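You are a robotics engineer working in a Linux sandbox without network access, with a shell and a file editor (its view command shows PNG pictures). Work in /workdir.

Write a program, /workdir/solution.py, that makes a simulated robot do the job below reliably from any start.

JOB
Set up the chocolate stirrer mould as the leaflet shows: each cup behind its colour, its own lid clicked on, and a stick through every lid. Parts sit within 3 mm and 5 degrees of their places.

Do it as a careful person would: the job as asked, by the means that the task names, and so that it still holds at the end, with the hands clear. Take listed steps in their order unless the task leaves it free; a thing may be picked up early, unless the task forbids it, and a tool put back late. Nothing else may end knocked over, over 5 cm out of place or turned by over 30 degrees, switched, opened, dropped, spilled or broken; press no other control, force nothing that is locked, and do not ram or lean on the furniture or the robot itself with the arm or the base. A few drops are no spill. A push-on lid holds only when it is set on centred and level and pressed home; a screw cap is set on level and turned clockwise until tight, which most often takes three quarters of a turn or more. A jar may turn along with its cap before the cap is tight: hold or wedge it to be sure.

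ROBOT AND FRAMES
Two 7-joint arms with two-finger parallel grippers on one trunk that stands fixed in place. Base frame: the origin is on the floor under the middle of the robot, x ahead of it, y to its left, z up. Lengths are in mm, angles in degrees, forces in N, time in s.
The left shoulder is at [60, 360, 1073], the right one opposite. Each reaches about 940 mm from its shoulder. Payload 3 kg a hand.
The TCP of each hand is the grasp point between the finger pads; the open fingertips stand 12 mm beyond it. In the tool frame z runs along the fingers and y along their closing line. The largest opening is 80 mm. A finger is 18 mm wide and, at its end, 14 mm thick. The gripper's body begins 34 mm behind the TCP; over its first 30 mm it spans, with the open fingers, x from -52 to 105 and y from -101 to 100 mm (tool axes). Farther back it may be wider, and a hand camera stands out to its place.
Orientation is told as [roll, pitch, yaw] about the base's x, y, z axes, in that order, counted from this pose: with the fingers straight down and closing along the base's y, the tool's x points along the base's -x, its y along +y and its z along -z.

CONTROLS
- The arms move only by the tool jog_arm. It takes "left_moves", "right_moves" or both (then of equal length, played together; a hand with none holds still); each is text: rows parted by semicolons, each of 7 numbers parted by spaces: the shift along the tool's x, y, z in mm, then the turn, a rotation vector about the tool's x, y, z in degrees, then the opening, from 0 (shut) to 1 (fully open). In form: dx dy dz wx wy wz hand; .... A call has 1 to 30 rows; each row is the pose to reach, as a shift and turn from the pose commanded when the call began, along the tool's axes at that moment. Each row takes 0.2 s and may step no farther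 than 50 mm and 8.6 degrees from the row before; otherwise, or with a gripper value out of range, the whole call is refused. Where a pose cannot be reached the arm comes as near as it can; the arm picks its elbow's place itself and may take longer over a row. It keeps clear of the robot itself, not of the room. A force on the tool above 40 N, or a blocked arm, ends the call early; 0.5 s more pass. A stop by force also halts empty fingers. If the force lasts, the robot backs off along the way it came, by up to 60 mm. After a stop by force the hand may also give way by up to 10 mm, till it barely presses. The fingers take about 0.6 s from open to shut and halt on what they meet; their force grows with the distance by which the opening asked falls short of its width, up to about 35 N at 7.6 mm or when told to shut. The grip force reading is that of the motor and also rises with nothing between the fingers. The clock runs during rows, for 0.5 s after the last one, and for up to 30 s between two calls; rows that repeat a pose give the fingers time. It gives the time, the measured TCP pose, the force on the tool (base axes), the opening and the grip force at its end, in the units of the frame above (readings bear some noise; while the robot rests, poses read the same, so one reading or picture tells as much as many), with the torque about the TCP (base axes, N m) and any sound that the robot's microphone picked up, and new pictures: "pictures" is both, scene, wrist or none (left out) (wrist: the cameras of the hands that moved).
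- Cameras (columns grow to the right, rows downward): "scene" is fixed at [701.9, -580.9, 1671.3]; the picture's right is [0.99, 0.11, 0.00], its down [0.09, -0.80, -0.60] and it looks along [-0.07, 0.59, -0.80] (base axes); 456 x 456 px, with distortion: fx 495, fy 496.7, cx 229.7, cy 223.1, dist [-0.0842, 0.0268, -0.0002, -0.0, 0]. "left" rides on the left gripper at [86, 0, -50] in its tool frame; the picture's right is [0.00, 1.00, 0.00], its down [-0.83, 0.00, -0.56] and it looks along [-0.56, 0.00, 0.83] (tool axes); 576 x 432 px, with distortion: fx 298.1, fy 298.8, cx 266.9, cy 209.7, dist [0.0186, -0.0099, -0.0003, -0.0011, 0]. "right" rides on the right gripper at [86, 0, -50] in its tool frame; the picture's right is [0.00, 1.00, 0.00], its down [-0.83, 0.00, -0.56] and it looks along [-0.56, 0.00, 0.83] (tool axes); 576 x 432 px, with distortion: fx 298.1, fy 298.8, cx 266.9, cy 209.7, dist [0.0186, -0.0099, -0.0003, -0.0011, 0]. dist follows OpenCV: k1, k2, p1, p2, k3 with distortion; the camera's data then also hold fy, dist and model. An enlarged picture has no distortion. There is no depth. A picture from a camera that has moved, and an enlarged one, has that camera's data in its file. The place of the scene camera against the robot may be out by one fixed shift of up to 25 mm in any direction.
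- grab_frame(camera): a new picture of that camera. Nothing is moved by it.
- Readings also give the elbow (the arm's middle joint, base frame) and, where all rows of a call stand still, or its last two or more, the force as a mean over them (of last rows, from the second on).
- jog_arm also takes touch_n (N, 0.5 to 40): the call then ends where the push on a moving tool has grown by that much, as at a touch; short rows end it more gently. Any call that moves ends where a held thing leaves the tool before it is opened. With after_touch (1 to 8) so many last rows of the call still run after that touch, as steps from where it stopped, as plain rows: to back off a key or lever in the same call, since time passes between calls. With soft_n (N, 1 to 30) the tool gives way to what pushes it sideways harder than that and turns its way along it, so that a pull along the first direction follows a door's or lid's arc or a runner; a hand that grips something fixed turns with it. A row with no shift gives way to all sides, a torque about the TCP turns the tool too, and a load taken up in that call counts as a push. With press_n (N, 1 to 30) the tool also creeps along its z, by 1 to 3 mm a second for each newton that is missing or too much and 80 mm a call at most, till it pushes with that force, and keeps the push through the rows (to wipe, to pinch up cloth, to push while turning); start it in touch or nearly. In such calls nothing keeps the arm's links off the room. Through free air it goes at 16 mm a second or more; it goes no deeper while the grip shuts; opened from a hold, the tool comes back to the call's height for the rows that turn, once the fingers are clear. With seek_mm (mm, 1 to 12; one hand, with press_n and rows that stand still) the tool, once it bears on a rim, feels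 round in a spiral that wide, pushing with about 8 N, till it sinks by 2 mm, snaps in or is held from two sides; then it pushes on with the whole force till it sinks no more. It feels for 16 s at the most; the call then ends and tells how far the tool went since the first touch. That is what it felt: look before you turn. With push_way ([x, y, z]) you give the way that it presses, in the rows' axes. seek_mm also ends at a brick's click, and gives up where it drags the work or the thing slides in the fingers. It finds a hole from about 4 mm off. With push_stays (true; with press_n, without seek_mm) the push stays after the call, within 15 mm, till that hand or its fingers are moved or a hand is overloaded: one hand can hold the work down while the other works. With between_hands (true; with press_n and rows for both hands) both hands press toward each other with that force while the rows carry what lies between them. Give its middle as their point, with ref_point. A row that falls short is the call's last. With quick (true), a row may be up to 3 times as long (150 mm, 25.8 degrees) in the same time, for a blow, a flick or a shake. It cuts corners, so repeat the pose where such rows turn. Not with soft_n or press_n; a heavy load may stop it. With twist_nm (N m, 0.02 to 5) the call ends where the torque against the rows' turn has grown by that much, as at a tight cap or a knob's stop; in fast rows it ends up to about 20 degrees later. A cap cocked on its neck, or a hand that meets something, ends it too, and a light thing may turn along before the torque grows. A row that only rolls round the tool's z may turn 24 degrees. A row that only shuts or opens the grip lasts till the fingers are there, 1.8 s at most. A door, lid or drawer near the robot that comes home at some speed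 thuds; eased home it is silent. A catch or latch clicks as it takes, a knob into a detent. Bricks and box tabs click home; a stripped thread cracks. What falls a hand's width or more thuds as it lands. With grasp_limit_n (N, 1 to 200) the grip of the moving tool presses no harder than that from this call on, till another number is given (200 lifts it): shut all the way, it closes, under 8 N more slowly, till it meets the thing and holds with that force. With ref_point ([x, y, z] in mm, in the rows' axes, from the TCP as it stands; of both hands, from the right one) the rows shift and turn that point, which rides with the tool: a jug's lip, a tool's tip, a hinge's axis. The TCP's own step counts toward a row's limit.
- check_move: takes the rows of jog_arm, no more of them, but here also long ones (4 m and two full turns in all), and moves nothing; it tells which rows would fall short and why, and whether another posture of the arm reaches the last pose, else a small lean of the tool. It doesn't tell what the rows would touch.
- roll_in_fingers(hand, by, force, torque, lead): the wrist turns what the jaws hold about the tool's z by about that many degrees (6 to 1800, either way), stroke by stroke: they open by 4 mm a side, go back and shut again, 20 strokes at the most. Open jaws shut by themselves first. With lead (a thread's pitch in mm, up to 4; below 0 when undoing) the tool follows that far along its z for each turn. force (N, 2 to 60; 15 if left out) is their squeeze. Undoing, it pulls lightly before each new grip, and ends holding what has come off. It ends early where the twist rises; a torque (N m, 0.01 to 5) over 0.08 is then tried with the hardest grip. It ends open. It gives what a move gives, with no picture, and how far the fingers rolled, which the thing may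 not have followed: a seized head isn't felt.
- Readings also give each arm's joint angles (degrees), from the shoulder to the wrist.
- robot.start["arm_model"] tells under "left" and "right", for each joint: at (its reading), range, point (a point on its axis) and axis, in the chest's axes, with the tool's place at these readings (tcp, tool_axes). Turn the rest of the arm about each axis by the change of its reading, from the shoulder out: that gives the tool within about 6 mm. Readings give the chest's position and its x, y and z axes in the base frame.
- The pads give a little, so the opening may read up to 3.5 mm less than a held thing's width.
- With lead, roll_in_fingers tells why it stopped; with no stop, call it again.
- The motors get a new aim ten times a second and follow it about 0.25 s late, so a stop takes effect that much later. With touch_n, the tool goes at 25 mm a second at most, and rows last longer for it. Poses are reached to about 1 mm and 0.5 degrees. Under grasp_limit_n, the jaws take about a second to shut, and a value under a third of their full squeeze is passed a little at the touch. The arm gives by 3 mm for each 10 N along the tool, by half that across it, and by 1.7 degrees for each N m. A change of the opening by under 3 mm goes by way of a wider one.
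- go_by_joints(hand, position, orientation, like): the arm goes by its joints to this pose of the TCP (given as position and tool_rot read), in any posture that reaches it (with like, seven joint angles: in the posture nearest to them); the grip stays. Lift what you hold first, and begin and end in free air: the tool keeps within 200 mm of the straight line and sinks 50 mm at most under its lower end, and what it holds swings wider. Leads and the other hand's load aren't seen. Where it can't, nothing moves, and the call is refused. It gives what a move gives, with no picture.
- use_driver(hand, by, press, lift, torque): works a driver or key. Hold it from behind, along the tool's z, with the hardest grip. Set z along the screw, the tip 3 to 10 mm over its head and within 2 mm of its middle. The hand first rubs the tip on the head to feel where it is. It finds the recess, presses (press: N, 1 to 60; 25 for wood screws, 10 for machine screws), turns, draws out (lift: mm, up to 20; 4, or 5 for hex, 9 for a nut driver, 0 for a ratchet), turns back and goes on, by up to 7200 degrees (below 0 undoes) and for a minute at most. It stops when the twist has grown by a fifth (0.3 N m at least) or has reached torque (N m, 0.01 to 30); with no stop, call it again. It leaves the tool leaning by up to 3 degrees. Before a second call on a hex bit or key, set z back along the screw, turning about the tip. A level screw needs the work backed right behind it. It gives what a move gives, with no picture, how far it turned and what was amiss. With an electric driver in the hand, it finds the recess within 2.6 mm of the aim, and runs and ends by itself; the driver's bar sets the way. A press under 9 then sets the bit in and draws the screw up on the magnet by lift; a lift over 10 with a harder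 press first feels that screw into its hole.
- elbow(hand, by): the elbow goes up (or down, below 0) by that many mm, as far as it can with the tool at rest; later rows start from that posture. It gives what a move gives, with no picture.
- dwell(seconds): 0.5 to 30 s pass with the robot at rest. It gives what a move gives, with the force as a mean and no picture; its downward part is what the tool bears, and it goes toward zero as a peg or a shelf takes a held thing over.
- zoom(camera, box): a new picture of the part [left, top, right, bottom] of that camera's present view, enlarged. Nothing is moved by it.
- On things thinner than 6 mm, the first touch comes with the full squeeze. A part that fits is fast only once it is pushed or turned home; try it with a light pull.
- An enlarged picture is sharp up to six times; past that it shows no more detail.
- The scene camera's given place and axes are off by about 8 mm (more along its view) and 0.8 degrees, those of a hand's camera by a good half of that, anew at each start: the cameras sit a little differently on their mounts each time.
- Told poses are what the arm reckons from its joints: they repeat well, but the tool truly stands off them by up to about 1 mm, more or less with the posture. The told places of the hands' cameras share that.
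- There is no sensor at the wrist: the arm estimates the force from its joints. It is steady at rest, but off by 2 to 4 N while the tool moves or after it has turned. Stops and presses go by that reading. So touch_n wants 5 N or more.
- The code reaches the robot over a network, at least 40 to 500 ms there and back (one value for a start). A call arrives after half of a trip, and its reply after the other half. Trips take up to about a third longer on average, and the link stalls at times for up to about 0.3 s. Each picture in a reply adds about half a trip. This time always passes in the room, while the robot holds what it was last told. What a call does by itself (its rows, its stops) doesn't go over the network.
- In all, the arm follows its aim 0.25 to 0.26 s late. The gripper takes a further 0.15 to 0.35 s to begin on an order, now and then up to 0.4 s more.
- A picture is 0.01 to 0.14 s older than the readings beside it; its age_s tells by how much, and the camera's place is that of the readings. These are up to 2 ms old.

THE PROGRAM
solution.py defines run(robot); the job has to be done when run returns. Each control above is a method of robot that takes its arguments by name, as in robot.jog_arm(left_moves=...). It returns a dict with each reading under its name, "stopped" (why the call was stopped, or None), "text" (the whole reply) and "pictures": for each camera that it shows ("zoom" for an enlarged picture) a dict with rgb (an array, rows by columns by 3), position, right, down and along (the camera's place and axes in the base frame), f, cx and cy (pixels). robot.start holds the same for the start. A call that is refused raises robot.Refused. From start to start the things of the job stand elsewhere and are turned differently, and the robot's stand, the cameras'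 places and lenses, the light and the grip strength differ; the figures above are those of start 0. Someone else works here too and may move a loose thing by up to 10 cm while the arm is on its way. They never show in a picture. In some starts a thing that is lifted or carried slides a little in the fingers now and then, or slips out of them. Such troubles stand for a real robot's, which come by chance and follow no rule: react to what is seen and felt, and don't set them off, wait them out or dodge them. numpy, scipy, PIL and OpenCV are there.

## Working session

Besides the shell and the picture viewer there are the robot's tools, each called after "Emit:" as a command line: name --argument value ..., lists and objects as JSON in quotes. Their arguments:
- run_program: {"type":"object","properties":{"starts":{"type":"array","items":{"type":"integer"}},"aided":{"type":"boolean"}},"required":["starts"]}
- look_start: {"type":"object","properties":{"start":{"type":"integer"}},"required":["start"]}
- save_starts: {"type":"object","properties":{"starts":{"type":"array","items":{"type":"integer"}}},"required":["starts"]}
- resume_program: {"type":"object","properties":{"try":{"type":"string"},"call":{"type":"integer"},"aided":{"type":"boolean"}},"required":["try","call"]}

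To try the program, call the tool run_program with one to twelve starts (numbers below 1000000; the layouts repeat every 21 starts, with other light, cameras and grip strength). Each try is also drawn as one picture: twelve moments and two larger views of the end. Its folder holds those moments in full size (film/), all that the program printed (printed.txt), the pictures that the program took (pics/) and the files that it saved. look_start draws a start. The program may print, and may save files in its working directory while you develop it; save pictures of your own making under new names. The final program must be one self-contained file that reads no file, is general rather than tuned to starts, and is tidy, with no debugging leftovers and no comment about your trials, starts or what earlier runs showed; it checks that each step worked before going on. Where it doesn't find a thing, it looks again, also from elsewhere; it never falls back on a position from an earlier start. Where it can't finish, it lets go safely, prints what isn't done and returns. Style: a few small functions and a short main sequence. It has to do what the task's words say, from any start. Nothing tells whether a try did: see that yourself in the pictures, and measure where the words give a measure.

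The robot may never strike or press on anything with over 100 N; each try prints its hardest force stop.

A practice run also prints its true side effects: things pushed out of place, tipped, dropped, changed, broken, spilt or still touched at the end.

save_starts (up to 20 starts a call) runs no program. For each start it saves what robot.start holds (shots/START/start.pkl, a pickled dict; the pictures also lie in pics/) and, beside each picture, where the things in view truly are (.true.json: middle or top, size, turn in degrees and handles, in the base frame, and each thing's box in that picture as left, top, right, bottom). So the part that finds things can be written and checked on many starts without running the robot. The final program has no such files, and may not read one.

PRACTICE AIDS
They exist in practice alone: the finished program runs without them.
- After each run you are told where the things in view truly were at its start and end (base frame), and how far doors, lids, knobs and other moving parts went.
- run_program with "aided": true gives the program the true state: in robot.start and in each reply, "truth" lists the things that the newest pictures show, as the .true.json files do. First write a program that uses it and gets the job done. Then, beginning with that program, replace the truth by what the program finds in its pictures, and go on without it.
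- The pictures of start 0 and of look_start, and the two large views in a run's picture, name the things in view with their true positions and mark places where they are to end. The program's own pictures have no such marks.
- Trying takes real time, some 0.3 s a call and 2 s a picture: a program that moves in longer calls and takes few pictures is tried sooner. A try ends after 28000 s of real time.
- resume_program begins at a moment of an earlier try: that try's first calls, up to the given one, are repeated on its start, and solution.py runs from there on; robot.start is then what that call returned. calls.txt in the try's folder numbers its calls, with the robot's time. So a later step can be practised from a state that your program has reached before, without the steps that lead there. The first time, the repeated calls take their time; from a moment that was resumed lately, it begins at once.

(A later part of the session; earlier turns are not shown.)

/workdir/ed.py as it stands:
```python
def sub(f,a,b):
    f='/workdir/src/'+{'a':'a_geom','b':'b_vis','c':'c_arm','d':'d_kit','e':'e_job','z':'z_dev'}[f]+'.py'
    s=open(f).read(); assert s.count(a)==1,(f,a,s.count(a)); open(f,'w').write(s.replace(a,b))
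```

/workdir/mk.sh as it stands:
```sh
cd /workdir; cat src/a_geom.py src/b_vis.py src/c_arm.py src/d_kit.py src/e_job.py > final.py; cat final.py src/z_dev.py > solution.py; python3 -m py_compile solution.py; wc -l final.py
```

```bash
cd /workdir && cat src/e*.py src/y*.py src/z*.py; cat ed.py
```

```text
# ---------------------------------------------------------------- handling the parts

class Handling(NamedTuple):
    pinch: tuple    # the point of the part where the fingertips' lowest edge goes
    width: float    # what the fingers close on
    depth: float    # how far it sinks into its place from the first contact
    spins: tuple    # turns about its axis that make no difference
    rolls: tuple    # sideways leans of the hand with which it can be fetched out of a corner


class Grip(NamedTuple):
    """A way to take a fallen part."""
    height: float   # the point of its axis that the fingers close on
    width: float
    bite: float     # how far below that the fingertips go
    headings: tuple  # of the hand, from where the part's foot points
    tilts: tuple
    leans: tuple    # at which it can then be set down, the best first


class Option(NamedTuple):
    """A pose in which the hand could hold a part."""
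    cost: float
    tool: np.ndarray = None
    width: float = 0.0
    swivel: float = 0.0     # how far the closing fingers will turn the part
    regrip: tuple = ()

    @property
    def opening(self):
        return self.width + SPARE_OPENING + abs(self.swivel) / 2


ANY_SPIN = tuple(range(0, 360, 3))
HANDLING = {PLATE: Handling((0, -6.3, 1.5), 18, 18, (0, 180), (0,)),
            CUP: Handling((0, -3, 32), 40.4, 30, ANY_SPIN, (0, 8, -8)),
            LID: Handling((0, -2, 7.7), 38.5, 6, ANY_SPIN, (0, 8, -8)),
            STICK: Handling((0, -4, 76), 14, 43, ANY_SPIN, (0,))}
GRIPS = {CUP: (Grip(16, 33.8, 7, (0, 180), (-20, -10, 0, 15, 30, 45), (0, 12, 24, 36, 48, 60, 81, 110, 125, 140, 180)),
               Grip(34, 9, -17.5, (90, 270), (0, 45), (86,))),
         LID: (Grip(9.6, 38.6, 2.5, (), (0, 20, 35, 45), (0, 30, 60, 95, 100, 105, 110, 180)),),
         STICK: (Grip(83, 14, 5.5, (-40, -20, 0, 20, 40, 140, 160, 180, 200, 220), (-18, 0, 15, 30, 45), (0, 8, 16, 87)),
                 Grip(82.5, 14, -3.5, (90, 270), (0, 45), (87,)))}
TILTS = sorted(range(8, 45, 3), key=lambda tilt: abs(tilt - 20))
FINGERTIP, PAD_MIDDLE = shift(8.5, 0, -12), shift(z=-3.2)
SPARE_OPENING = 10
GRIP_FORCE = 12
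REGRIP_COST = 20
SLIDES = [shift(z=z) @ turn(y=angle) for z in (0, 4) for angle in (0, 3, -3, 7, -7, 12, -12)]


def grasp(part, tilt, roll):
    """The tool's pose in the frame of the part it holds."""
    return hand_pose(HANDLING[part.shape].pinch - abs(roll) / 10 * UP, 90, tilt, roll) @ FINGERTIP


def easiest(kit, options, obstacles):
    """The option that costs least once the arm's strain and the want of room are counted in."""
    best = Option(np.inf)
    options = [option._replace(cost=option.cost + kit.arm.strain(option.tool)) for option in options]
    for option in sorted(options, key=lambda option: option.cost):
        if option.cost >= best.cost:
            break
        gaps = kit.gaps(option.tool, round(option.opening), obstacles)
        cost = option.cost + (np.maximum(8 - gaps[1:], 0) ** 2).sum()
        if gaps.min() > 0.5 and cost < best.cost and kit.arm.posture(option.tool) is not None:
            best = option._replace(cost=cost)
    return best


def spins(part, pose, hold, cost=0.0, regrip=()):
    """The options to have the part at this pose with this hold."""
    handling = HANDLING[part.shape]
    return [Option(cost, pose @ turn(z=spin) @ hold, handling.width, 0, regrip) for spin in handling.spins]


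def upright_holds(kit, part):
    """The options to take the part, with what each will cost where it goes."""
    there = {tilt: easiest(kit, spins(part, part.place, grasp(part, tilt, 0)), kit.others(part, part.base)).cost
             for tilt in TILTS}
    detour = min(there.values()) + REGRIP_COST
    for roll, tilt in itertools.product(HANDLING[part.shape].rolls, TILTS):
        cost, regrip = (detour, (0,)) if roll or there[tilt] > detour else (there[tilt], ())
        yield from spins(part, part.pose, grasp(part, tilt, roll), cost + ((tilt - 20) / 8) ** 2, regrip)


def fallen_holds(part):
    """The options to take a fallen part; the more the fingers point toward its foot, the better."""
    grips, lying = GRIPS[part.shape], not looks_round(part.shape, part.pose)
    for grip in grips if lying else [grips[0]._replace(headings=range(0, 360, 10))]:
        for heading, tilt in itertools.product(grip.headings, grip.tilts):
            rise = 12.4 * np.cos(np.radians(45 - abs(tilt))) - grip.bite
            middle = apply(part.pose, grip.height * UP) + rise * UP
            tool = hand_pose(middle, bearing(-part.pose[:3, 2]) + heading, tilt) @ PAD_MIDDLE
            swivel = lying * ((heading + 45) % 90 - 45)
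            cost = (180 - lean(inv(part.pose) @ tool) + abs(swivel)) / 2 + REGRIP_COST * grips.index(grip if lying else grips[0])
            yield Option(cost, tool, grip.width, swivel, grip.leans)


def feel_load(kit):
    """Note if the fingers have shut on nothing."""
    kit.arm.rest()
    if kit.held and kit.arm.opening < 3:
        kit.held.pose, kit.held = None, None


def check_grip(kit):
    """See how the part sits between the fingers now."""
    part, arm = kit.held, kit.arm
    view = kit.look(part.shape, arm.pose @ kit.in_hand).past(kit.others(part, kit.table))
    pose, support = fit([view], part.shape, part.pose, (1, 1, 0.3, 0.3, 0.3, 1), windows=(1, 0.6, 0.4))
    needed = support + (0.02 if part.shape is STICK else 0.15)
    for slide in itertools.takewhile(lambda _: needed < 0.98, SLIDES):
        guess = arm.pose @ slide @ kit.in_hand
        trial = fit([view], part.shape, guess, (3, 1, 3, 3, 5, 3), arm.pose, (2.5, 1.5, 0.8, 0.4))
        if trial[1] > needed:
            (pose, support), needed = trial, trial[1] + 0.02
    if support < 0.6 or arm.opening < 3:
        kit.regrip = (0,)
        raise Trouble(f"the {part.name} has slipped in the fingers")
    part.pose, kit.in_hand = pose, inv(arm.pose) @ pose


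def pick(kit, part):
    arm, fallen = kit.arm, has_fallen(part.pose)
    option = easiest(kit, fallen_holds(part) if fallen else upright_holds(kit, part), kit.others(part))
    if option.tool is None:
        raise Trouble(f"there is no room to take hold of the {part.name}")
    hold = inv(part.pose) @ option.tool
    top = apply(part.pose, part.shape.skin())[:, 2].max() - fingers(0).foot(option.tool)[2]
    arm.ease_elbow()
    arm.asked_opening = option.opening
    kit.travel(backed_off(part.pose @ hold, top + 45))
    kit.locate(part)
    kit.travel(shift(z=top + 9) @ part.pose @ hold)
    kit.locate(part, level=part is not kit.plate)
    if arm.lower(part.pose @ hold) > 3:
        raise Trouble(f"the fingers met something on the way to the {part.name}")
    arm.settle(part.pose @ hold, np.eye(4), 0.7)
    arm.grip(0, grasp_limit_n=GRIP_FORCE)
    if abs(arm.opening + 1 - option.width) > 3.5:
        arm.grip(option.opening)
        raise Trouble(f"the fingers missed the {part.name}")
    kit.held, kit.in_hand, kit.regrip = part, inv(spun(arm.pose, -option.swivel)) @ part.pose, option.regrip
    arm.move(shift(z=30 if part.shape is STICK else 10) @ arm.pose, pace=10)
    if not fallen:
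        check_grip(kit)


def put(kit):
    """Carry the held part to its place, lower it in and let go."""
    part, arm = kit.held, kit.arm
    depth, press = HANDLING[part.shape].depth, 2 if part.shape is LID else 0
    option = easiest(kit, spins(part, part.place, inv(kit.in_hand)), kit.others(part, part.base))
    if option.tool is None:
        kit.regrip = (0,)
        raise Trouble(f"there is no room to put the {part.name} on the {part.base.name}")
    spin = inv(part.place) @ option.tool @ kit.in_hand

    def tool(height):
        return shift(z=height) @ part.place @ spin @ inv(kit.in_hand)

    kit.travel(backed_off(tool(depth), 50 if part.shape is PLATE else 20))
    kit.locate(part.base)
    check_grip(kit)
    kit.travel(tool(depth + 9))
    for _ in range(4):
        check_grip(kit)
        arm.settle(tool(depth + 2), kit.in_hand, 0.6)
        if arm.lower(tool(-press)) - press < 3.5:
            let_go(kit, part.place)
            return kit.locate(part)
        arm.move(tool(depth + 5), pace=10)
    raise Trouble(f"the {part.name} does not go onto the {part.base.name}")


def let_go(kit, pose):
    """Leave the held part, which is at this pose."""
    part, arm = kit.held, kit.arm
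    arm.grip(max(arm.opening, HANDLING[part.shape].width - 1) + 8)
    kit.held, part.pose = None, pose
    arm.move(shift(z=25) @ arm.pose, pace=10)
    kit.travel(backed_off(arm.pose, 15))


def set_down(kit, leans):
    """Lower the held part onto a free spot, at the first of these leans that the hand has room for. Gives that lean."""
    part, arm, hold = kit.held, kit.arm, inv(kit.in_hand)
    spots, width = kit.free_spots(part), HANDLING[part.shape].width
    for angle in leans:
        rest = part.shape.resting(turn(*angle * unit(np.cross(UP, hold[:3, 2]))))
        if kit.gaps(rest @ hold, width, [(TABLE, np.eye(4))])[0] < 0.5:
            continue
        poses = [(cost, place @ turn(z=spin) @ rest) for cost, place in spots for spin in HANDLING[part.shape].spins[::3]]
        options = [Option(cost + 40 * pose[:3, 2] @ unit(spot(pose) - arm.shoulder), pose @ hold, width)
                   for cost, pose in poses]
        tool = easiest(kit, options, kit.others(part)).tool
        if tool is not None:
            kit.travel(shift(z=12) @ tool)
            arm.lower(shift(z=1) @ tool)
            return angle
    raise Trouble(f"there is no room to set the {part.name} down")


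def tip_up(kit, swing, tilt_change):
    """With its foot pressed on the table, let the held part swing toward upright between lightly closed fingers."""
    part, arm = kit.held, kit.arm
    pose, hinge = arm.pose @ kit.in_hand, GRIPS[part.shape][0].height * UP
    axis, tool, path = unit(np.cross(pose[:3, 2], UP)), arm.pose, []
    for sink in np.linspace(2, 5, 8):
        pose = turned(pose, axis * swing / 8, part.shape.foot(pose))
        tool = tool @ turn(y=tilt_change / 8)
        path.append(shift(*apply(pose, hinge) - apply(tool @ kit.in_hand, hinge) - sink * UP) @ tool)
    arm.grip(0, grasp_limit_n=GRIP_FORCE / 3)
    arm.move(shift(z=-2) @ arm.pose, *path, pace=2)
    kit.in_hand = inv(arm.pose) @ shift(z=-1) @ pose


def regrip(kit):
    """Set the held part down, as upright as it will go, for a better hold. A standing stick stays in the fingers."""
    part, arm = kit.held, kit.arm
    angle = set_down(kit, kit.regrip)
    rest = max(rest for rest in (0,) + RESTS.get(part.shape, ()) if rest <= angle)
    if part.shape is STICK and rest == 0:
        tip_up(kit, angle, 15 - np.degrees(np.arcsin(arm.pose[2, 0])))
        arm.grip(0, grasp_limit_n=GRIP_FORCE)
        arm.move(shift(z=15) @ arm.pose, pace=10)
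        kit.regrip = ()
        return check_grip(kit)
    if angle - rest > 10:
        tip_up(kit, min(angle - rest, 50), 0)
    pose = arm.pose @ kit.in_hand
    level = shift(*apply(pose, part.shape.top / 2)[:2], kit.table.pose[2, 3])
    let_go(kit, level @ part.shape.resting(turn(*(angle - rest) * unit(np.cross(pose[:3, 2], UP))) @ pose))
    kit.survey()


def press_home(kit, lid):
    """Press on the middle of the lid with the shut fingers, harder each time, till it has clicked."""
    arm = kit.arm
    options = [option for tilt in TILTS
               for option in spins(lid, lid.place, hand_pose(LID.top, 90, tilt) @ FINGERTIP, ((tilt - 20) / 8) ** 2)]
    tool = easiest(kit, options, kit.others(lid, lid.base)).tool
    if tool is None:
        raise Trouble(f"there is no room to press the {lid.name}")
    arm.grip(0)
    kit.travel(shift(z=10) @ tool)
    for force in (12, 22, 32):
        arm.settle(shift(z=4) @ tool, np.eye(4), 0.7)
        arm.move(shift(z=-0.4 * force) @ tool, pace=1.5, touch_n=force)
        if has_clicked(arm.heard):
            break
    arm.move(shift(z=25) @ tool, pace=10)
    kit.travel(backed_off(arm.pose, 15))
    kit.locate(lid)
    if not has_clicked(arm.heard):
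        raise Trouble(f"the {lid.name} has not clicked")


def install(kit, part):
    """Bring the part to its place from wherever it is."""
    for _ in range(5):
        if kit.held is None and not part.is_home(part.pose):
            pick(kit, part)
        if kit.held and kit.regrip:
            regrip(kit)
        elif kit.held:
            kit.arm.heard = ""
            put(kit)
    if kit.held is None and part.shape is LID and part.is_home(part.pose):
        press_home(kit, part)
    if kit.held or not part.is_home(part.pose):
        raise Trouble(f"the {part.name} does not sit in its place")
    part.seated, kit.arm.heard = True, ""


def has_clicked(heard):
    return heard.rfind("snap") > heard.rfind("pop")


# ---------------------------------------------------------------- the job

ATTEMPTS = 6


def persevere(kit, step, *arguments):
    """Take the step; where it fails, look over the whole table and take it again."""
    for attempt in range(ATTEMPTS):
        try:
            if attempt or not kit.footholds:
                feel_load(kit)
                kit.survey()
            return step(kit, *arguments)
        except (Trouble, kit.arm.robot.Refused) as trouble:
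            print(f"Setback: {trouble}")
    raise Trouble("a step failed again and again")


def get_ready(left, right):
    """Park the left hand and turn the right one round."""
    left.move(moved_to(left.pose, spot(left.pose) * (1, 1, 0) + (-40, 20, 1230)), moved_to(left.pose, (400, 450, 1230)))
    right.move(hand_pose((560, -280, 1200), -120, 0))
    right.swing_to(VIEWPOINTS[0])


def inspect(kit):
    """The parts that a last look at the mould does not show in their places."""
    kit.travel(kit.stand.pose @ hand_pose((-25, -120, 230), 78, 34))
    kit.locate(kit.plate)
    poses = [(part, kit.match(part, part.place)) for part in kit.lids + kit.sticks]
    return [part for part, pose in poses if pose is None or not part.is_home(pose)]


def withdraw(kit):
    """Lay down whatever is still held and take the hand away."""
    feel_load(kit)
    if kit.held:
        set_down(kit, RESTS.get(kit.held.shape, (0,)) + (60,))
        let_go(kit, kit.arm.pose @ kit.in_hand)
    kit.travel(VIEWPOINTS[0])


def run(robot):
    kit = Kit(Arm(robot, "right"))
    try:
        get_ready(Arm(robot, "left"), kit.arm)
        persevere(kit, Kit.read_labels)
        for part in kit.parts:
            persevere(kit, install, part)
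        amiss = persevere(kit, inspect)
    except (Trouble, robot.Refused) as trouble:
        print(f"Giving up: {trouble}")
        amiss = [part for part in kit.parts if not part.seated] or [kit.plate]
    print("Not in place: " + ", ".join(part.name for part in amiss) if amiss else "The mould is set up.")
    try:
        withdraw(kit)
    except (Trouble, robot.Refused) as trouble:
        print(f"The hand could not be taken clear: {trouble}")

# ---- injected drops (development only): DROPS = shapes, how many drops per part
_rng = np.random.default_rng()
_armed = [False]; _dropped = set()
def _jog(self, changes, **options):
    rows = [np.r_[spot(change), rotvec(change), self.asked_opening / FULL_OPENING] for change in changes]
    drop = _armed[0] and len(rows) > 4
    if drop:
        k = _rng.integers(2, len(rows) - 1); rows = (rows + [rows[-1].copy() for _ in range(4)])[:k + 5]
        for r in rows[k:]: r[6] = (self.opening + 12) / 80
    text = "; ".join(" ".join(f"{value:.3f}" for value in row) for row in rows)
    r = self.note(self.robot.jog_arm(**{self.side + "_moves": text}, **options))
    if drop:
        _armed[0] = False; self.grip(0); log('INJECTED'); raise Trouble('injected drop')
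    return r
Arm.jog = _jog
_put0 = put
def put(kit):
    if kit.held not in _dropped and kit.held.shape in DROPS: _dropped.add(kit.held); _armed[0] = True
    return _put0(kit)
def print(*a): log('TROUBLE' if not str(a[0]).startswith('The mould') else 'DONE', *a)


# ================= development wrapper (not in the final file)
import pickle, builtins, time, traceback
np.set_printoptions(precision=1, suppress=True, linewidth=250)
_log = open('log.txt', 'w'); _views = []; _truth = {}
def log(*a): builtins.print(*a, file=_log, flush=True)
class Spy:
    def __init__(s, robot): s.r = robot; s.start = robot.start; s.Refused = robot.Refused; s.n = 0; s.see(robot.start, False)
    def see(s, o, say=True):
        seen = {}
        for t in o.get('truth', []):
            n = t['name'].replace(' mould', '').replace('wooden stirrer ', '')
            seen.setdefault(n, []).append((*t['centre'], t['yaw'] if ('plate' in n or 'stand' in n or 'block' in n or 'leaf' in n) else 0, t['tilt']))
        for n, v in seen.items():
            new = [x for x in v if x not in _truth.get(n, [])]
            if new and say: log('      TRUTH', n, new)
            _truth[n] = (_truth.get(n, []) + new) if n == 'stick' else v
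    def __getattr__(s, name):
        def call(**kw):
            s.n += 1
            o = getattr(s.r, name)(**kw)
            if name not in ('zoom', 'dwell', 'check_move') and 'right_position' in o:
                extra = {k: str(v)[:90] for k, v in o.items() if not k.startswith(('left', 'right', 'chest', 'stopped ')) and k not in ('text', 'pictures', 'truth', 'time_s') and v is not None}
                log('   #%d' % s.n, name[:3], 't', o['time_s'], o['right_position'], o['right_tool_rot'], 'F', o['right_ft_force'], 'op', o['right_opening'], 'q', np.round(o['right_joint angles']).astype(int).tolist(), {k: v for k, v in kw.items() if k.endswith(('_n', '_mm'))} or '', extra or '')
            s.see(o)
            return o
        return call
_init = View.__init__
def _spy_init(self, picture, correction, covers=()):
    _init(self, picture, correction, covers)
    self.id = len(_views)
    _views.append(dict(pic={**picture, 'rgb': cv2.imencode('.png', picture['rgb'])[1]}, correction=correction, tool=covers[0][1] if covers else None, opening=2 * covers[0][0].plain[1].y - 14 if covers else None, fits=[]))
View.__init__ = _spy_init
_fit = fit
def _name(shape):
    return next((k for k, v in globals().items() if v is shape), 'PADS')
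def fit(views, shape, pose, freedom, *a, **k):
    p, su = _fit(views, shape, pose, freedom, *a, **k)
    for v in views: _views[v.id]['fits'].append((_name(shape), pose, p, su)); _views[v.id]['covers'] = [(_name(s), q) for s, q in v.covers[1:]]
    return p, su
def _trace(owner, name):
    f = owner[name] if isinstance(owner, dict) else getattr(owner, name)
    def g(*a, **k):
        log('>', name, *[x.name for x in a if isinstance(x, Thing)], 'cpu %.0f' % time.process_time())
        r = f(*a, **k)
        if name == 'survey': log('table %.1f' % a[0].table.pose[2, 3]); log('  ', [(t.name, None if t.pose is None else np.round(spot(t.pose)).astype(int).tolist()) for t in [a[0].stand, a[0].leaflet] + a[0].parts if not t.seated])
        return r
    owner.__setitem__(name, g) if isinstance(owner, dict) else setattr(owner, name, g)
for _n in ('pick', 'put', 'let_go', 'regrip', 'press_home', 'inspect', 'withdraw'):
    if _n in globals(): _trace(globals(), _n)
_trace(Kit, 'survey')
def _seen(owner, name):
    f = owner[name] if isinstance(owner, dict) else getattr(owner, name)
    def g(*a, **k):
        try: return f(*a, **k)
        finally:
            F = _views[-1]['fits']
            if F:
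                n, _, p, su = max(F, key=lambda x: x[3]); _views[-1]['fits'] = [(n, F[0][1], p, su)]
                log('   ', name, 'v%d' % (len(_views) - 1), n, spot(p), 'd', spot(p) - spot(F[0][1]), 'lean %.1f su %.2f/%.2f n%d' % (lean(p), su, F[0][3], len(F)))
    owner.__setitem__(name, g) if isinstance(owner, dict) else setattr(owner, name, g)
_seen(Kit, 'match'); _seen(globals(), 'check_grip')
def print(*a):
    log('TROUBLE' if not str(a[0]).startswith('The mould') else 'DONE', *a); builtins.print(str(a[0])[:90])
_home = Thing.is_home
def _is_home(s, pose):
    e = inv(s.place) @ pose
    if length(spot(e)) < 15: log('HOME', s.name, spot(e), 'lean %.1f' % lean(e))
    return _home(s, pose)
Thing.is_home = _is_home
_gaps = colour_gaps
def colour_gaps(c, w):
    g = _gaps(c, w); s = sorted(g, key=g.get); log('     colour', s[0], '%.2f' % g[s[0]], s[1], '%.2f' % g[s[1]]); return g
_easiest = easiest
def easiest(kit, options, obstacles):
    import sys
    o = _easiest(kit, options, obstacles); t = o.tool; who = sys._getframe(1).f_code.co_name
    if who in ('pick', 'set_down'):
        log('PLAN', who, *(['none'] if t is None else ['cost %.0f heading %.0f tilt %.0f roll %.0f' % (o.cost, heading_of(t), np.degrees(np.arcsin(t[2, 0])), np.degrees(np.arcsin(t[2, 1]))), 'w', o.width, 'sw', o.swivel, 'regrip', len(o.regrip), 'gaps', np.sort(kit.gaps(t, round(o.opening), obstacles))[:3]]))
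    return o
_tip = tip_up
def tip_up(kit, *a): log('> tip_up', *np.round(a)); return _tip(kit, *a)
_run = run
def run(robot):
    try: _run(Spy(robot))
    except Exception: log(traceback.format_exc()); builtins.print(traceback.format_exc()[-150:])
    finally: pickle.dump(_views, open('views.pkl', 'wb')); log('cpu', time.process_time())
def sub(f,a,b):
    f='/workdir/src/'+{'a':'a_geom','b':'b_vis','c':'c_arm','d':'d_kit','e':'e_job','z':'z_dev'}[f]+'.py'
    s=open(f).read(); assert s.count(a)==1,(f,a,s.count(a)); open(f,'w').write(s.replace(a,b))
```

```bash
cd /workdir && sh mk.sh && cat rs.py sm.py lg.sh sv.py off.py && ls runs | tail -20
```

```text
1198 final.py
# story of each run: picks, plans, troubles, with the last truth of the part handled
import sys,glob,re
for d in sorted(sum((glob.glob('runs/'+a) for a in sys.argv[1:]),[])):
    L=open(d+'/log.txt').read().split('\n'); print('\n==',d,end=''); last=''; part=''; prev=''; moved=False
    def T(): return re.sub(r'\.0|[\[\](),]','',last)
    for i,l in enumerate(L):
        m=re.match(r'\s+TRUTH (.*?) (\[.*)',l)
        if m and (m[1]==part or m[1].split()[-1]==part.split(' ')[0]): last=m[2]
        if l.startswith('> pick'):
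            p=l[7:].split(' cpu')[0]
            if p!=part: print('\n%s:'%p.replace(' for the','')[:12],end=' '); last=''
            else: print('@'+T(),end=' ')
            part=p; first=not last
        elif l.startswith('PLAN') and not first:
            print(re.sub(r' regrip.*|roll -?0 | sw 0','',l[5:]).replace('heading ','h').replace('tilt ','t').replace('cost ','c').replace('set_down','SD').replace('w ','w'),end='; ')
        elif l.startswith('> tip_up'): print(f'{i}:'+l[2:],end='; ')
        elif l.startswith('TROUBLE'):
            t=l[8:].replace('Setback: ','')[:48]
            if t!=prev or 'inj' in t: print('DROP' if 'inj' in t else f'{i}:!{t} @{T()}',end='; ')
            prev=t
        elif l.startswith(('DONE','Traceback')): print(i,l[:10],end='')
print()
import sys,glob,re
for d in sorted(sum((glob.glob('runs/'+a) for a in sys.argv[1:]),[])):
    L=open(d+'/log.txt').read().split('\n'); print('==',d,len(L),end=' ')
    print('snaps',sum("'snap'" in l for l in L),'stops',sum("'stopped'" in l for l in L),'done',sum(l.startswith('DONE') for l in L),*[l[:12] for l in L if l.startswith(('table','cpu'))])
    su={}
    for l in L:
        m=re.match(r'\s+(match|check_grip) v\d+ (\w+) .* su ([\d.]+)',l)
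        if m: su.setdefault(m[1][0]+m[2],[]).append(float(m[3]))
    print('   min su',*['%s %.2f'%(k,min(v)) for k,v in su.items()])
    cur=''
    for i,l in enumerate(L):
        if l.startswith('>'): cur=l[2:].split(' cpu')[0]
        if l.startswith(('TROUBLE','LOST','NOTE','> set_down','> press')) or re.match(r'\w*(Error|Trouble|Refused)',l): print('  ',i,cur,':',l[:150])
        elif 'heard' in l and "'snap'" not in l: print('  ',i,cur,':',l[l.index('heard'):][:100])
# usage: lg.sh dir from-pattern to-pattern
awk -v a="$2" -v b="$3" 'f&&$0~b{exit} $0~a{f=1} f' $1/log.txt | sed -E 's/ q \[[^]]*\]//; s/, / /g; s/ t [0-9.]+//; s/\.0([] )])/\1/g; s/ +/ /g' | cut -c1-${4:-170}
import sys,pickle,glob
from PIL import Image, ImageDraw
exec(open('src/a_geom.py').read()+open('src/b_vis.py').read())
def load(run):
    return pickle.load(open(glob.glob(f'runs/{run}')[0]+'/views.pkl','rb'))
def view(e):
    pic={**e['pic'],'rgb':cv2.imdecode(e['pic']['rgb'],1)}
    v=View(pic,e['correction'],[(fingers(e['opening']),e['tool'])] if e['tool'] is not None else []); v.raw=pic['rgb']; v.covers+=[(globals()[n],p) for n,p in e.get('covers',[])]; return v
if __name__=='__main__':
    V=load(sys.argv[1]); n=int(sys.argv[2]); ims=[]
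    for k in map(int,sys.argv[3:]):
        v=view(V[k]); im=v.raw.copy()
        for nm,p0,p,su in V[k]['fits']:
            if nm=='PADS': continue
            P=apply(p,globals()[nm].edges(p,v.eye)[0])
            for u in v.project(P[v.shows(P)]): cv2.circle(im,(int(u[0]*16),int(u[1]*16)),10,(0,0,255) if su>.5 else (255,0,255),-1,cv2.LINE_AA,4)
        i=Image.fromarray(im); ImageDraw.Draw(i).text((3,3),str(k),fill=(255,255,0)); ims.append(i)
    im=Image.new('RGB',(576*n,436*((len(ims)+n-1)//n)))
    for k,i in enumerate(ims): im.paste(i,((k%n)*576,(k//n)*436))
    if n>3: im=im.resize((im.width*3//n,im.height*3//n),Image.LANCZOS)
    im.save('pics/m1.png')
import pickle,time,json,glob,sys
exec(''.join(open('src/%s.py'%n).read() for n in ('a_geom','b_vis','c_arm','d_kit','e_job')))
np.set_printoptions(precision=1,suppress=True,linewidth=220)
def things(n):
    T={};S={}
    for f in glob.glob(f'shots/{n}/pics/*.true.json'):
        for t in json.load(open(f))['things']:
            T[t['name']]=t
            if 'wooden' in t['name']: S[tuple(t['centre'])]=t
    return T,list(S.values())
def mk(n):
    class R: start=pickle.load(open(f'shots/{n}/start.pkl','rb'))
    kit=Kit(Arm(R,'right')); T,S=things(n)
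    def P(t,z=850):
        y=t['yaw']; y=(y+45+90)%180-90-45
        return shift(*t['centre'][:2],z)@turn(z=y)
    kit.table.pose=shift(700,0,850)
    kit.stand.pose=P(T['mould stand']); kit.plate.pose=P(T['four-hole plate']); kit.block.pose=P(T['stick block'])
    kit.leaflet.pose=P(T['leaflet'])@shift(y=-96)@LEAFLET_SLOPE
    for c in kit.cups: c.pose=P(T[c.colour+' mould cup'])
    for c in kit.lids: c.pose=P(T[c.colour+' mould lid'])
    for s,t in zip(kit.sticks,S): s.pose=P(t,856)
    order=[3,2,1,0]
    kit.cups, kit.lids, kit.sticks = ([parts[i] for i in order] for parts in (kit.cups, kit.lids, kit.sticks))
    for cup, x in zip(kit.cups, SEATS): cup.seat = shift(x, 0, -20)
    return kit
def ht(tool):
    return round((bearing(tool[:3,1])+90+180)%360-180), round(180-lean(tool))
018_start23
018_start24
018_start25
018_start26
018_start27
018_start28
018_start29
018_start30
018_start38
018_start39
019_start23
019_start27
020_start1
020_start4
020_start9
021_start1
022_start4
023_start1
023_start4
023_start8
```

Emit:
run_program --starts '[0,5,9,14]' --aided true

```text
start 0: the program ran to its end; ended at 724 s after 512 calls; force stops 0; side effects: none; picture: runs/024_start0/film.png
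truly, at the start (base frame, mm): mould stand middle [764.0, -36.0, 878.0], turned -39.0 degrees; four-hole plate middle [688.0, -90.0, 855.0], turned -45.0 degrees; brown mould cup middle [594.0, -127.0, 869.0], turned -37.0 degrees; wooden stirrer stick middle [596.0, 115.0, 901.0], turned -54.0 degrees; cream mould cup middle [502.0, 25.0, 869.0], turned -70.0 degrees; wooden stirrer stick middle [624.0, 76.0, 901.0], turned -54.0 degrees; orange mould cup middle [657.0, -173.0, 869.0], turned -32.0 degrees; wooden stirrer stick middle [560.0, 89.0, 901.0], turned -54.0 degrees; green mould cup middle [558.0, -61.0, 869.0], turned -38.0 degrees; wooden stirrer stick middle [589.0, 50.0, 901.0], turned -54.0 degrees; brown mould lid middle [823.0, -250.0, 857.0], turned -61.0 degrees; cream mould lid middle [931.0, -148.0, 857.0], turned -54.0 degrees; orange mould lid middle [715.0, -220.0, 857.0], turned -61.0 degrees; green mould lid middle [751.0, -281.0, 857.0], turned -6.0 degrees; stick block middle [592.0, 82.0, 864.0], turned -54.0 degrees; leaflet middle [838.0, 112.0, 983.0], turned -45.0 degrees
truly, at the end (base frame, mm): mould stand middle [764.0, -36.0, 878.0], turned -39.0 degrees; four-hole plate middle [764.0, -36.0, 895.0], turned -39.0 degrees; brown mould cup middle [709.0, 10.0, 889.0], turned -70.0 degrees; wooden stirrer stick middle [821.0, -82.0, 919.0], turned -76.0 degrees; cream mould cup middle [746.0, -20.0, 889.0], turned -120.0 degrees; wooden stirrer stick middle [746.0, -21.0, 919.0], turned -63.0 degrees; orange mould cup middle [783.0, -51.0, 889.0], turned -58.0 degrees; wooden stirrer stick middle [784.0, -51.0, 919.0], turned -73.0 degrees; green mould cup middle [820.0, -82.0, 889.0], turned -63.0 degrees; wooden stirrer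 stick middle [708.0, 10.0, 919.0], turned -60.0 degrees; brown mould lid middle [709.0, 10.0, 910.0], turned -79.0 degrees; cream mould lid middle [746.0, -20.0, 910.0], turned -30.0 degrees; orange mould lid middle [783.0, -51.0, 910.0], turned -82.0 degrees; green mould lid middle [820.0, -82.0, 910.0], turned -1.0 degrees; stick block middle [592.0, 82.0, 864.0], turned -54.0 degrees; leaflet middle [838.0, 112.0, 983.0], turned -45.0 degrees
Setback: the cream lid is not where it was expected
The mould is set up.

start 5: the program ran to its end; ended at 807 s after 543 calls; force stops 0; side effects: none; picture: runs/024_start5/film.png
truly, at the start (base frame, mm): mould stand middle [766.0, -21.0, 878.0], turned -43.0 degrees; four-hole plate middle [689.0, -78.0, 855.0], turned 141.0 degrees; brown mould cup middle [606.0, -107.0, 869.0], turned -49.0 degrees; wooden stirrer stick middle [607.0, 140.0, 901.0], turned -44.0 degrees; cream mould cup middle [567.0, 43.0, 869.0], turned 140.0 degrees; wooden stirrer stick middle [642.0, 107.0, 901.0], turned -44.0 degrees; orange mould cup middle [650.0, -180.0, 869.0], turned -44.0 degrees; wooden stirrer stick middle [577.0, 109.0, 901.0], turned -44.0 degrees; green mould cup middle [502.0, 20.0, 869.0], turned -55.0 degrees; wooden stirrer stick middle [611.0, 75.0, 901.0], turned -44.0 degrees; brown mould lid middle [842.0, -225.0, 857.0], turned -43.0 degrees; cream mould lid middle [901.0, -132.0, 857.0], turned -45.0 degrees; orange mould lid middle [719.0, -230.0, 857.0], turned 129.0 degrees; green mould lid middle [775.0, -301.0, 857.0], turned -84.0 degrees; stick block middle [609.0, 108.0, 864.0], turned -44.0 degrees; leaflet middle [871.0, 93.0, 983.0], turned -45.0 degrees
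truly, at the end (base frame, mm): mould stand middle [766.0, -21.0, 878.0], turned -43.0 degrees; four-hole plate middle [766.0, -22.0, 895.0], turned 136.0 degrees; brown mould cup middle [714.0, 29.0, 889.0], turned -88.0 degrees; wooden stirrer stick middle [819.0, -71.0, 919.0], turned -68.0 degrees; cream mould cup middle [749.0, -4.0, 889.0], turned 87.0 degrees; wooden stirrer stick middle [749.0, -5.0, 919.0], turned -58.0 degrees; orange mould cup middle [784.0, -38.0, 889.0], turned -76.0 degrees; wooden stirrer stick middle [784.0, -38.0, 919.0], turned -64.0 degrees; green mould cup middle [819.0, -72.0, 889.0], turned -96.0 degrees; wooden stirrer stick middle [714.0, 29.0, 919.0], turned -48.0 degrees; brown mould lid middle [714.0, 29.0, 910.0], turned -66.0 degrees; cream mould lid middle [749.0, -4.0, 910.0], turned -83.0 degrees; orange mould lid middle [784.0, -38.0, 910.0], turned 103.0 degrees; green mould lid middle [819.0, -72.0, 910.0], turned -82.0 degrees; stick block middle [609.0, 108.0, 864.0], turned -44.0 degrees; leaflet middle [871.0, 93.0, 983.0], turned -45.0 degrees
The mould is set up.

start 9: the program ran to its end; ended at 825 s after 509 calls; force stops 0; side effects: none; picture: runs/024_start9/film.png
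truly, at the start (base frame, mm): mould stand middle [733.0, -68.0, 878.0], turned -55.0 degrees; four-hole plate middle [653.0, -125.0, 855.0], turned -45.0 degrees; brown mould cup middle [562.0, -169.0, 869.0], turned -35.0 degrees; wooden stirrer stick middle [522.0, 36.0, 901.0], turned -37.0 degrees; cream mould cup middle [435.0, -36.0, 869.0], turned -64.0 degrees; wooden stirrer stick middle [561.0, 7.0, 901.0], turned -37.0 degrees; orange mould cup middle [607.0, -215.0, 869.0], turned -43.0 degrees; wooden stirrer stick middle [496.0, 1.0, 901.0], turned -37.0 degrees; green mould cup middle [492.0, -83.0, 869.0], turned -59.0 degrees; wooden stirrer stick middle [534.0, -28.0, 901.0], turned -37.0 degrees; brown mould lid middle [814.0, -258.0, 857.0], turned 145.0 degrees; cream mould lid middle [890.0, -220.0, 857.0], turned -37.0 degrees; orange mould lid middle [652.0, -257.0, 857.0], turned -46.0 degrees; green mould lid middle [723.0, -284.0, 857.0], turned -154.0 degrees; stick block middle [528.0, 4.0, 864.0], turned -37.0 degrees; leaflet middle [836.0, 58.0, 983.0], turned -45.0 degrees
truly, at the end (base frame, mm): mould stand middle [733.0, -68.0, 878.0], turned -55.0 degrees; four-hole plate middle [734.0, -68.0, 895.0], turned -55.0 degrees; brown mould cup middle [692.0, -8.0, 889.0], turned -83.0 degrees; wooden stirrer stick middle [777.0, -127.0, 919.0], turned -61.0 degrees; cream mould cup middle [721.0, -48.0, 889.0], turned -131.0 degrees; wooden stirrer stick middle [721.0, -47.0, 919.0], turned -55.0 degrees; orange mould cup middle [748.0, -87.0, 889.0], turned -84.0 degrees; wooden stirrer stick middle [748.0, -88.0, 919.0], turned -57.0 degrees; green mould cup middle [777.0, -127.0, 889.0], turned -100.0 degrees; wooden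 stirrer stick middle [692.0, -8.0, 919.0], turned -43.0 degrees; brown mould lid middle [692.0, -8.0, 910.0], turned 90.0 degrees; cream mould lid middle [721.0, -48.0, 910.0], turned -70.0 degrees; orange mould lid middle [748.0, -87.0, 910.0], turned -81.0 degrees; green mould lid middle [777.0, -127.0, 910.0], turned -162.0 degrees; stick block middle [528.0, 4.0, 864.0], turned -37.0 degrees; leaflet middle [836.0, 58.0, 983.0], turned -45.0 degrees
The mould is set up.

start 14: the program ran to its end; ended at 715 s after 552 calls; force stops 0; side effects: none; picture: runs/024_start14/film.png
truly, at the start (base frame, mm): mould stand middle [743.0, 42.0, 878.0], turned -42.0 degrees; four-hole plate middle [683.0, -18.0, 855.0], turned -41.0 degrees; brown mould cup middle [590.0, -35.0, 869.0], turned -32.0 degrees; wooden stirrer stick middle [597.0, 224.0, 901.0], turned -48.0 degrees; cream mould cup middle [523.0, 102.0, 869.0], turned -71.0 degrees; wooden stirrer stick middle [629.0, 188.0, 901.0], turned -48.0 degrees; orange mould cup middle [629.0, -88.0, 869.0], turned -34.0 degrees; wooden stirrer stick middle [564.0, 195.0, 901.0], turned -48.0 degrees; green mould cup middle [498.0, 24.0, 869.0], turned -46.0 degrees; wooden stirrer stick middle [596.0, 159.0, 901.0], turned -48.0 degrees; brown mould lid middle [833.0, -202.0, 857.0], turned -55.0 degrees; cream mould lid middle [895.0, -114.0, 857.0], turned -67.0 degrees; orange mould lid middle [671.0, -141.0, 857.0], turned -54.0 degrees; green mould lid middle [764.0, -185.0, 857.0], turned -34.0 degrees; stick block middle [597.0, 192.0, 864.0], turned -48.0 degrees; leaflet middle [888.0, 145.0, 983.0], turned -46.0 degrees
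truly, at the end (base frame, mm): mould stand middle [743.0, 42.0, 878.0], turned -42.0 degrees; four-hole plate middle [744.0, 42.0, 895.0], turned -42.0 degrees; brown mould cup middle [691.0, 90.0, 889.0], turned -74.0 degrees; wooden stirrer stick middle [798.0, -6.0, 919.0], turned -72.0 degrees; cream mould cup middle [726.0, 58.0, 889.0], turned -127.0 degrees; wooden stirrer stick middle [726.0, 58.0, 919.0], turned -60.0 degrees; orange mould cup middle [762.0, 26.0, 889.0], turned -60.0 degrees; wooden stirrer stick middle [762.0, 27.0, 919.0], turned -70.0 degrees; green mould cup middle [798.0, -6.0, 889.0], turned -84.0 degrees; wooden stirrer stick middle [690.0, 90.0, 919.0], turned -57.0 degrees; brown mould lid middle [691.0, 90.0, 910.0], turned -80.0 degrees; cream mould lid middle [726.0, 58.0, 910.0], turned -67.0 degrees; orange mould lid middle [762.0, 26.0, 910.0], turned -89.0 degrees; green mould lid middle [798.0, -6.0, 910.0], turned -42.0 degrees; stick block middle [597.0, 191.0, 864.0], turned -48.0 degrees; leaflet middle [888.0, 145.0, 983.0], turned -46.0 degrees
The mould is set up.
```

```bash
cd /workdir && cp -r src old/src3 && python3 sm.py '024*' && python3 - <<'E'
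from ed import sub
sub('e','(0, 12, 24, 36, 48, 60, 81, 110, 125, 140, 180)','(0, 12, 24, 32, 81, 110, 125, 140, 180)')
E
sh mk.sh; cat src/y_drop.py >> solution.py; echo "DROPS = (STICK,)" >> solution.py
```

```text
== runs/024_start0 726 snaps 4 stops 3 done 1 table 849.2 table 849.4 cpu 84.96737
   min su mPLATE 0.87 mBLOCK 0.90 mCUP 0.81 mLID 0.04 mSTICK 0.69 mSTAND 0.87 cPLATE 0.90 cCUP 0.87 cLID 0.88 cSTICK 0.93
   307 press_home green lid : > press_home green lid cpu 50
   371 press_home orange lid : > press_home orange lid cpu 54
   393 pick cream lid : TROUBLE Setback: the cream lid is not where it was expected
   453 press_home cream lid : > press_home cream lid cpu 67
   506 press_home brown lid : > press_home brown lid cpu 72
== runs/024_start14 763 snaps 4 stops 0 done 1 table 849.1 cpu 79.46260
   min su mPLATE 0.81 mBLOCK 0.91 mCUP 0.30 mLID 0.84 mSTICK 0.76 mSTAND 0.93 cPLATE 0.88 cCUP 0.90 cLID 0.92 cSTICK 0.95
   336 press_home green lid : > press_home green lid cpu 52
   399 press_home orange lid : > press_home orange lid cpu 57
   457 press_home cream lid : > press_home cream lid cpu 62
   526 press_home brown lid : > press_home brown lid cpu 68
== runs/024_start5 754 snaps 4 stops 1 done 1 table 849.2 table 849.6 cpu 90.75722
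   min su mPLATE 0.88 mBLOCK 0.89 mCUP 0.82 mLID 0.91 mSTICK 0.73 mSTAND 0.93 cPLATE 0.87 cCUP 0.81 cLID 0.89 cSTICK 0.93
   319 press_home green lid : > press_home green lid cpu 52
   388 press_home orange lid : > press_home orange lid cpu 56
   486 press_home cream lid : > press_home cream lid cpu 72
   544 press_home brown lid : > press_home brown lid cpu 78
== runs/024_start9 732 snaps 4 stops 0 done 1 table 849.7 cpu 82.60020
   min su mPLATE 0.88 mBLOCK 0.94 mCUP 0.89 mLID 0.89 mSTICK 0.72 mSTAND 0.94 cPLATE 0.91 cCUP 0.85 cLID 0.92 cSTICK 0.95
   337 press_home green lid : > press_home green lid cpu 53
   393 press_home orange lid : > press_home orange lid cpu 58
   452 press_home cream lid : > press_home cream lid cpu 63
   508 press_home brown lid : > press_home brown lid cpu 71
1198 final.py
```

Emit:
run_program --starts '[2,3]' --aided true

```text
start 2: the program ran to its end; ended at 1006 s after 585 calls; force stops 0; side effects: none; picture: runs/025_start2/film.png
truly, at the start (base frame, mm): mould stand middle [680.0, -19.0, 878.0], turned -39.0 degrees; four-hole plate middle [617.0, -90.0, 855.0], turned -45.0 degrees; brown mould cup middle [533.0, -106.0, 869.0], turned -37.0 degrees; wooden stirrer stick middle [493.0, 130.0, 901.0], turned -44.0 degrees; cream mould cup middle [441.0, 41.0, 869.0], turned -53.0 degrees; wooden stirrer stick middle [528.0, 97.0, 901.0], turned -44.0 degrees; orange mould cup middle [593.0, -165.0, 869.0], turned 152.0 degrees; wooden stirrer stick middle [463.0, 98.0, 901.0], turned -44.0 degrees; green mould cup middle [437.0, -50.0, 869.0], turned -45.0 degrees; wooden stirrer stick middle [497.0, 65.0, 901.0], turned -44.0 degrees; brown mould lid middle [747.0, -227.0, 857.0], turned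 -50.0 degrees; cream mould lid middle [830.0, -200.0, 857.0], turned -35.0 degrees; orange mould lid middle [632.0, -233.0, 857.0], turned -47.0 degrees; green mould lid middle [685.0, -292.0, 857.0], turned -137.0 degrees; stick block middle [495.0, 97.0, 864.0], turned -44.0 degrees; leaflet middle [805.0, 85.0, 983.0], turned -44.0 degrees
truly, at the end (base frame, mm): mould stand middle [680.0, -19.0, 878.0], turned -39.0 degrees; four-hole plate middle [680.0, -18.0, 895.0], turned -39.0 degrees; brown mould cup middle [623.0, 28.0, 889.0], turned -73.0 degrees; wooden stirrer stick middle [706.0, -85.0, 892.0], turned -73.0 degrees; cream mould cup middle [661.0, -2.0, 889.0], turned -108.0 degrees; wooden stirrer stick middle [528.0, 97.0, 901.0], turned -44.0 degrees; orange mould cup middle [698.0, -34.0, 889.0], turned 124.0 degrees; wooden stirrer stick middle [463.0, 98.0, 901.0], turned -44.0 degrees; green mould cup middle [735.0, -65.0, 889.0], turned -79.0 degrees; wooden stirrer stick middle [498.0, 65.0, 901.0], turned -44.0 degrees; brown mould lid middle [623.0, 28.0, 910.0], turned -71.0 degrees; cream mould lid middle [661.0, -2.0, 910.0], turned -57.0 degrees; orange mould lid middle [698.0, -34.0, 910.0], turned -69.0 degrees; green mould lid middle [735.0, -65.0, 910.0], turned -135.0 degrees; leaflet middle [805.0, 85.0, 983.0], turned -44.0 degrees; stick block middle [495.0, 97.0, 864.0], turned -44.0 degrees

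start 3: the program ran to its end; ended at 829 s after 504 calls; force stops 0; side effects: sm stick0 is still touched; picture: runs/025_start3/film.png
truly, at the start (base frame, mm): mould stand middle [757.0, 43.0, 878.0], turned -49.0 degrees; four-hole plate middle [688.0, -19.0, 855.0], turned -45.0 degrees; brown mould cup middle [579.0, -57.0, 869.0], turned -46.0 degrees; wooden stirrer stick middle [608.0, 205.0, 901.0], turned -34.0 degrees; cream mould cup middle [467.0, 63.0, 869.0], turned -42.0 degrees; wooden stirrer stick middle [648.0, 178.0, 901.0], turned -34.0 degrees; orange mould cup middle [665.0, -96.0, 869.0], turned -111.0 degrees; wooden stirrer stick middle [584.0, 169.0, 901.0], turned -34.0 degrees; green mould cup middle [550.0, 122.0, 869.0], turned -33.0 degrees; wooden stirrer stick middle [624.0, 142.0, 901.0], turned -34.0 degrees; brown mould lid middle [899.0, -142.0, 857.0], turned -42.0 degrees; cream mould lid middle [812.0, -131.0, 857.0], turned -83.0 degrees; orange mould lid middle [733.0, -156.0, 857.0], turned -39.0 degrees; green mould lid middle [777.0, -225.0, 857.0], turned -30.0 degrees; stick block middle [616.0, 173.0, 864.0], turned -34.0 degrees; leaflet middle [882.0, 145.0, 983.0], turned -46.0 degrees
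truly, at the end (base frame, mm): mould stand middle [757.0, 43.0, 878.0], turned -49.0 degrees; four-hole plate middle [757.0, 44.0, 895.0], turned -49.0 degrees; brown mould cup middle [710.0, 99.0, 889.0], turned -94.0 degrees; wooden stirrer stick middle [661.0, -37.0, 907.0], turned 115.0 degrees; cream mould cup middle [741.0, 62.0, 889.0], turned -108.0 degrees; wooden stirrer stick middle [648.0, 178.0, 901.0], turned -34.0 degrees; orange mould cup middle [773.0, 27.0, 889.0], turned -156.0 degrees; wooden stirrer stick middle [584.0, 169.0, 901.0], turned -34.0 degrees; green mould cup middle [804.0, -10.0, 889.0], turned -81.0 degrees; wooden stirrer stick middle [624.0, 142.0, 901.0], turned -34.0 degrees; brown mould lid middle [710.0, 99.0, 910.0], turned -79.0 degrees; cream mould lid middle [741.0, 62.0, 910.0], turned -124.0 degrees; orange mould lid middle [773.0, 27.0, 910.0], turned -76.0 degrees; green mould lid middle [804.0, -10.0, 910.0], turned -40.0 degrees; stick block middle [616.0, 173.0, 864.0], turned -34.0 degrees; leaflet middle [882.0, 145.0, 983.0], turned -46.0 degrees
```

```bash
cd /workdir && python3 rs.py '025*'
```

```text
== runs/025_start2
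plate: 
green cup: 
orange cup: 175:!the orange cup is not where it was expected @; @ 
cream cup: 
brown cup: 
green lid: 
orange lid: 
cream lid: 
brown lid: 
stick green : DROP; 616:!could not find the stick for the green lid @706 -85 892 0 25; 738:!Giving up: a step failed again and again @706 -85 892 0 25; 739:!Not in place: stick for the green lid, stick for @706 -85 892 0 25; 
== runs/025_start3
plate: 
green cup: 
orange cup: 
cream cup: 
brown cup: 
green lid: 
orange lid: 
cream lid: 
brown lid: 
stick green : DROP; @747 -62 855 0 87 pick c44 h-68 t-18 w14; SD c-12 h14 t69 w14.0; 615:tip_up 0.0 -54.0; 624:!the stick for the green lid has slipped in the f @659 -27 922 0 54; SD c-12 h32 t15 w14.0; 643:tip_up 0.0 0.0; SD c-12 h33 t15 w14.0; 673:tip_up 0.0 0.0; SD c-12 h33 t15 w14.0; 702:tip_up 0.0 0.0; SD c-12 h32 t15 w14.0; 732:tip_up 0.0 0.0; 742:!Giving up: a step failed again and again @661 -37 907 0 54; 743:!Not in place: stick for the green lid, stick for @661 -37 907 0 54; 745:!The hand could not be taken clear: there is no r @661 -37 907 0 54; 
```

```bash
cd /workdir && sed -n '596,626p' runs/025_start3/log.txt | sed -E 's/ q \[[^]]*\]//; s/, / /g; s/\.0([] )])/\1/g; s/ +/ /g' | cut -c1-200; grep -n "tip_up" runs/023_start*/log.txt; tail -3 runs/025_start3/calls.txt | cut -c1-300
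```

```text
 match v105 STICK [728.8 -21.7 853.2] d [ 1.1 -0.8 0. ] lean 87 su 0.89/0.89 n2
table 850.3
 [('stand' [756 42 850]) ('leaflet' [807 70 850]) ('stick for the green lid' [729 -22 853]) ('stick for the orange lid' [583 165 856]) ('stick for the cream lid' [647 175 856]) ('stick for the brown l
> pick stick for the green lid cpu 90
PLAN pick cost 44 heading -68 tilt -18 roll 0 w 14 sw 0 regrip 4 gaps [ 1.6 7.3 12. ]
 #418 jog t 684.9 [744 -58.4 923.7] [0.1 -18 112.2] F [0.7 -1.6 -2.4] op 24 
 match v106 STICK [729.4 -19.1 853.3] d [0.6 2.6 0.2] lean 87 su 0.96/0.40 n2
 #421 jog t 689.1 [761.2 -96.8 887.9] [0.1 -18 112.2] F [0 0.7 -1] op 24 
 match v107 STICK [729.1 -18.4 853.4] d [-0.3 0.6 0.3] lean 87.4 su 0.98/0.98 n2
 #424 jog t 693.6 [761.3 -95.7 865.9] [0.1 -18 112.8] F [-0.3 -0.4 0.2] op 24 {'touch_n': 10} 
 #425 jog t 694.7 [761.4 -97 866] [0 -18 112.2] F [0.2 0.4 -0.2] op 24 
 #427 jog t 698.5 [761.3 -96.6 866] [0 -18 112.3] F [0.7 0.7 -0.2] op 13.2 {'grasp_limit_n': 12} 
 #428 jog t 700.2 [760.4 -96.8 896.2] [0 -18 112.2] F [0.9 0.1 0] op 13.2 
 TRUTH stick [(746 -62 885 0 87)]
> regrip cpu 90
PLAN set_down cost -12 heading 14 tilt 69 roll -0 w 14 sw 0 regrip 0 gaps [12. 12. 12.]
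 #429 jog t 706.5 [680.1 -22.9 947.3] [0 69.1 -165.7] F [1.6 -1 0.7] op 13.2 
 TRUTH stick [(688 -21 909 0 0)]
 #430 jog t 708.2 [679.6 -22.9 935.9] [0.1 69.1 -165.6] F [-0.8 0.3 2] op 13.2 {'touch_n': 10} 
 TRUTH stick [(688 -21 898 0 0)]
> tip_up 0 -54.0
 #431 jog t 710.1 [679.6 -22.9 935.9] [0 69.1 -165.6] F [-1 -0.3 0.9] op 13.6 {'grasp_limit_n': 4.0} 
 #432 jog t 714.6 [684.2 -21.2 936.4] [-0.1 15 -165.7] F [-1.4 0.9 0.5] op 13.6 
 TRUTH stick [(659 -28 907 0 54)]
 #433 jog t 716 [684.1 -21.4 936.9] [-0.1 15.1 -165.7] F [-1.4 1.2 -0.4] op 13.2 {'grasp_limit_n': 12} 
 TRUTH stick [(659 -28 908 0 54)]
 #434 jog t 717.3 [683.9 -20.9 952.2] [-0.1 15 -165.7] F [-1.5 0.7 -3.1] op 13.2 
 TRUTH stick [(659 -27 922 0 54)]
 check_grip v108 STICK [659.5 -21.2 864.1] d [-28.2 -0.6 -1.6] lean 19.5 su 0.44/0.04 n15
TROUBLE Setback: the stick for the green lid has slipped in the fingers
> survey cpu 91
runs/023_start1/log.txt:239:> tip_up 50 0
runs/023_start1/log.txt:335:> tip_up 12 0
502 826.8 s jog_arm
503 828.1 s dwell
504 828.5 s zoom
```

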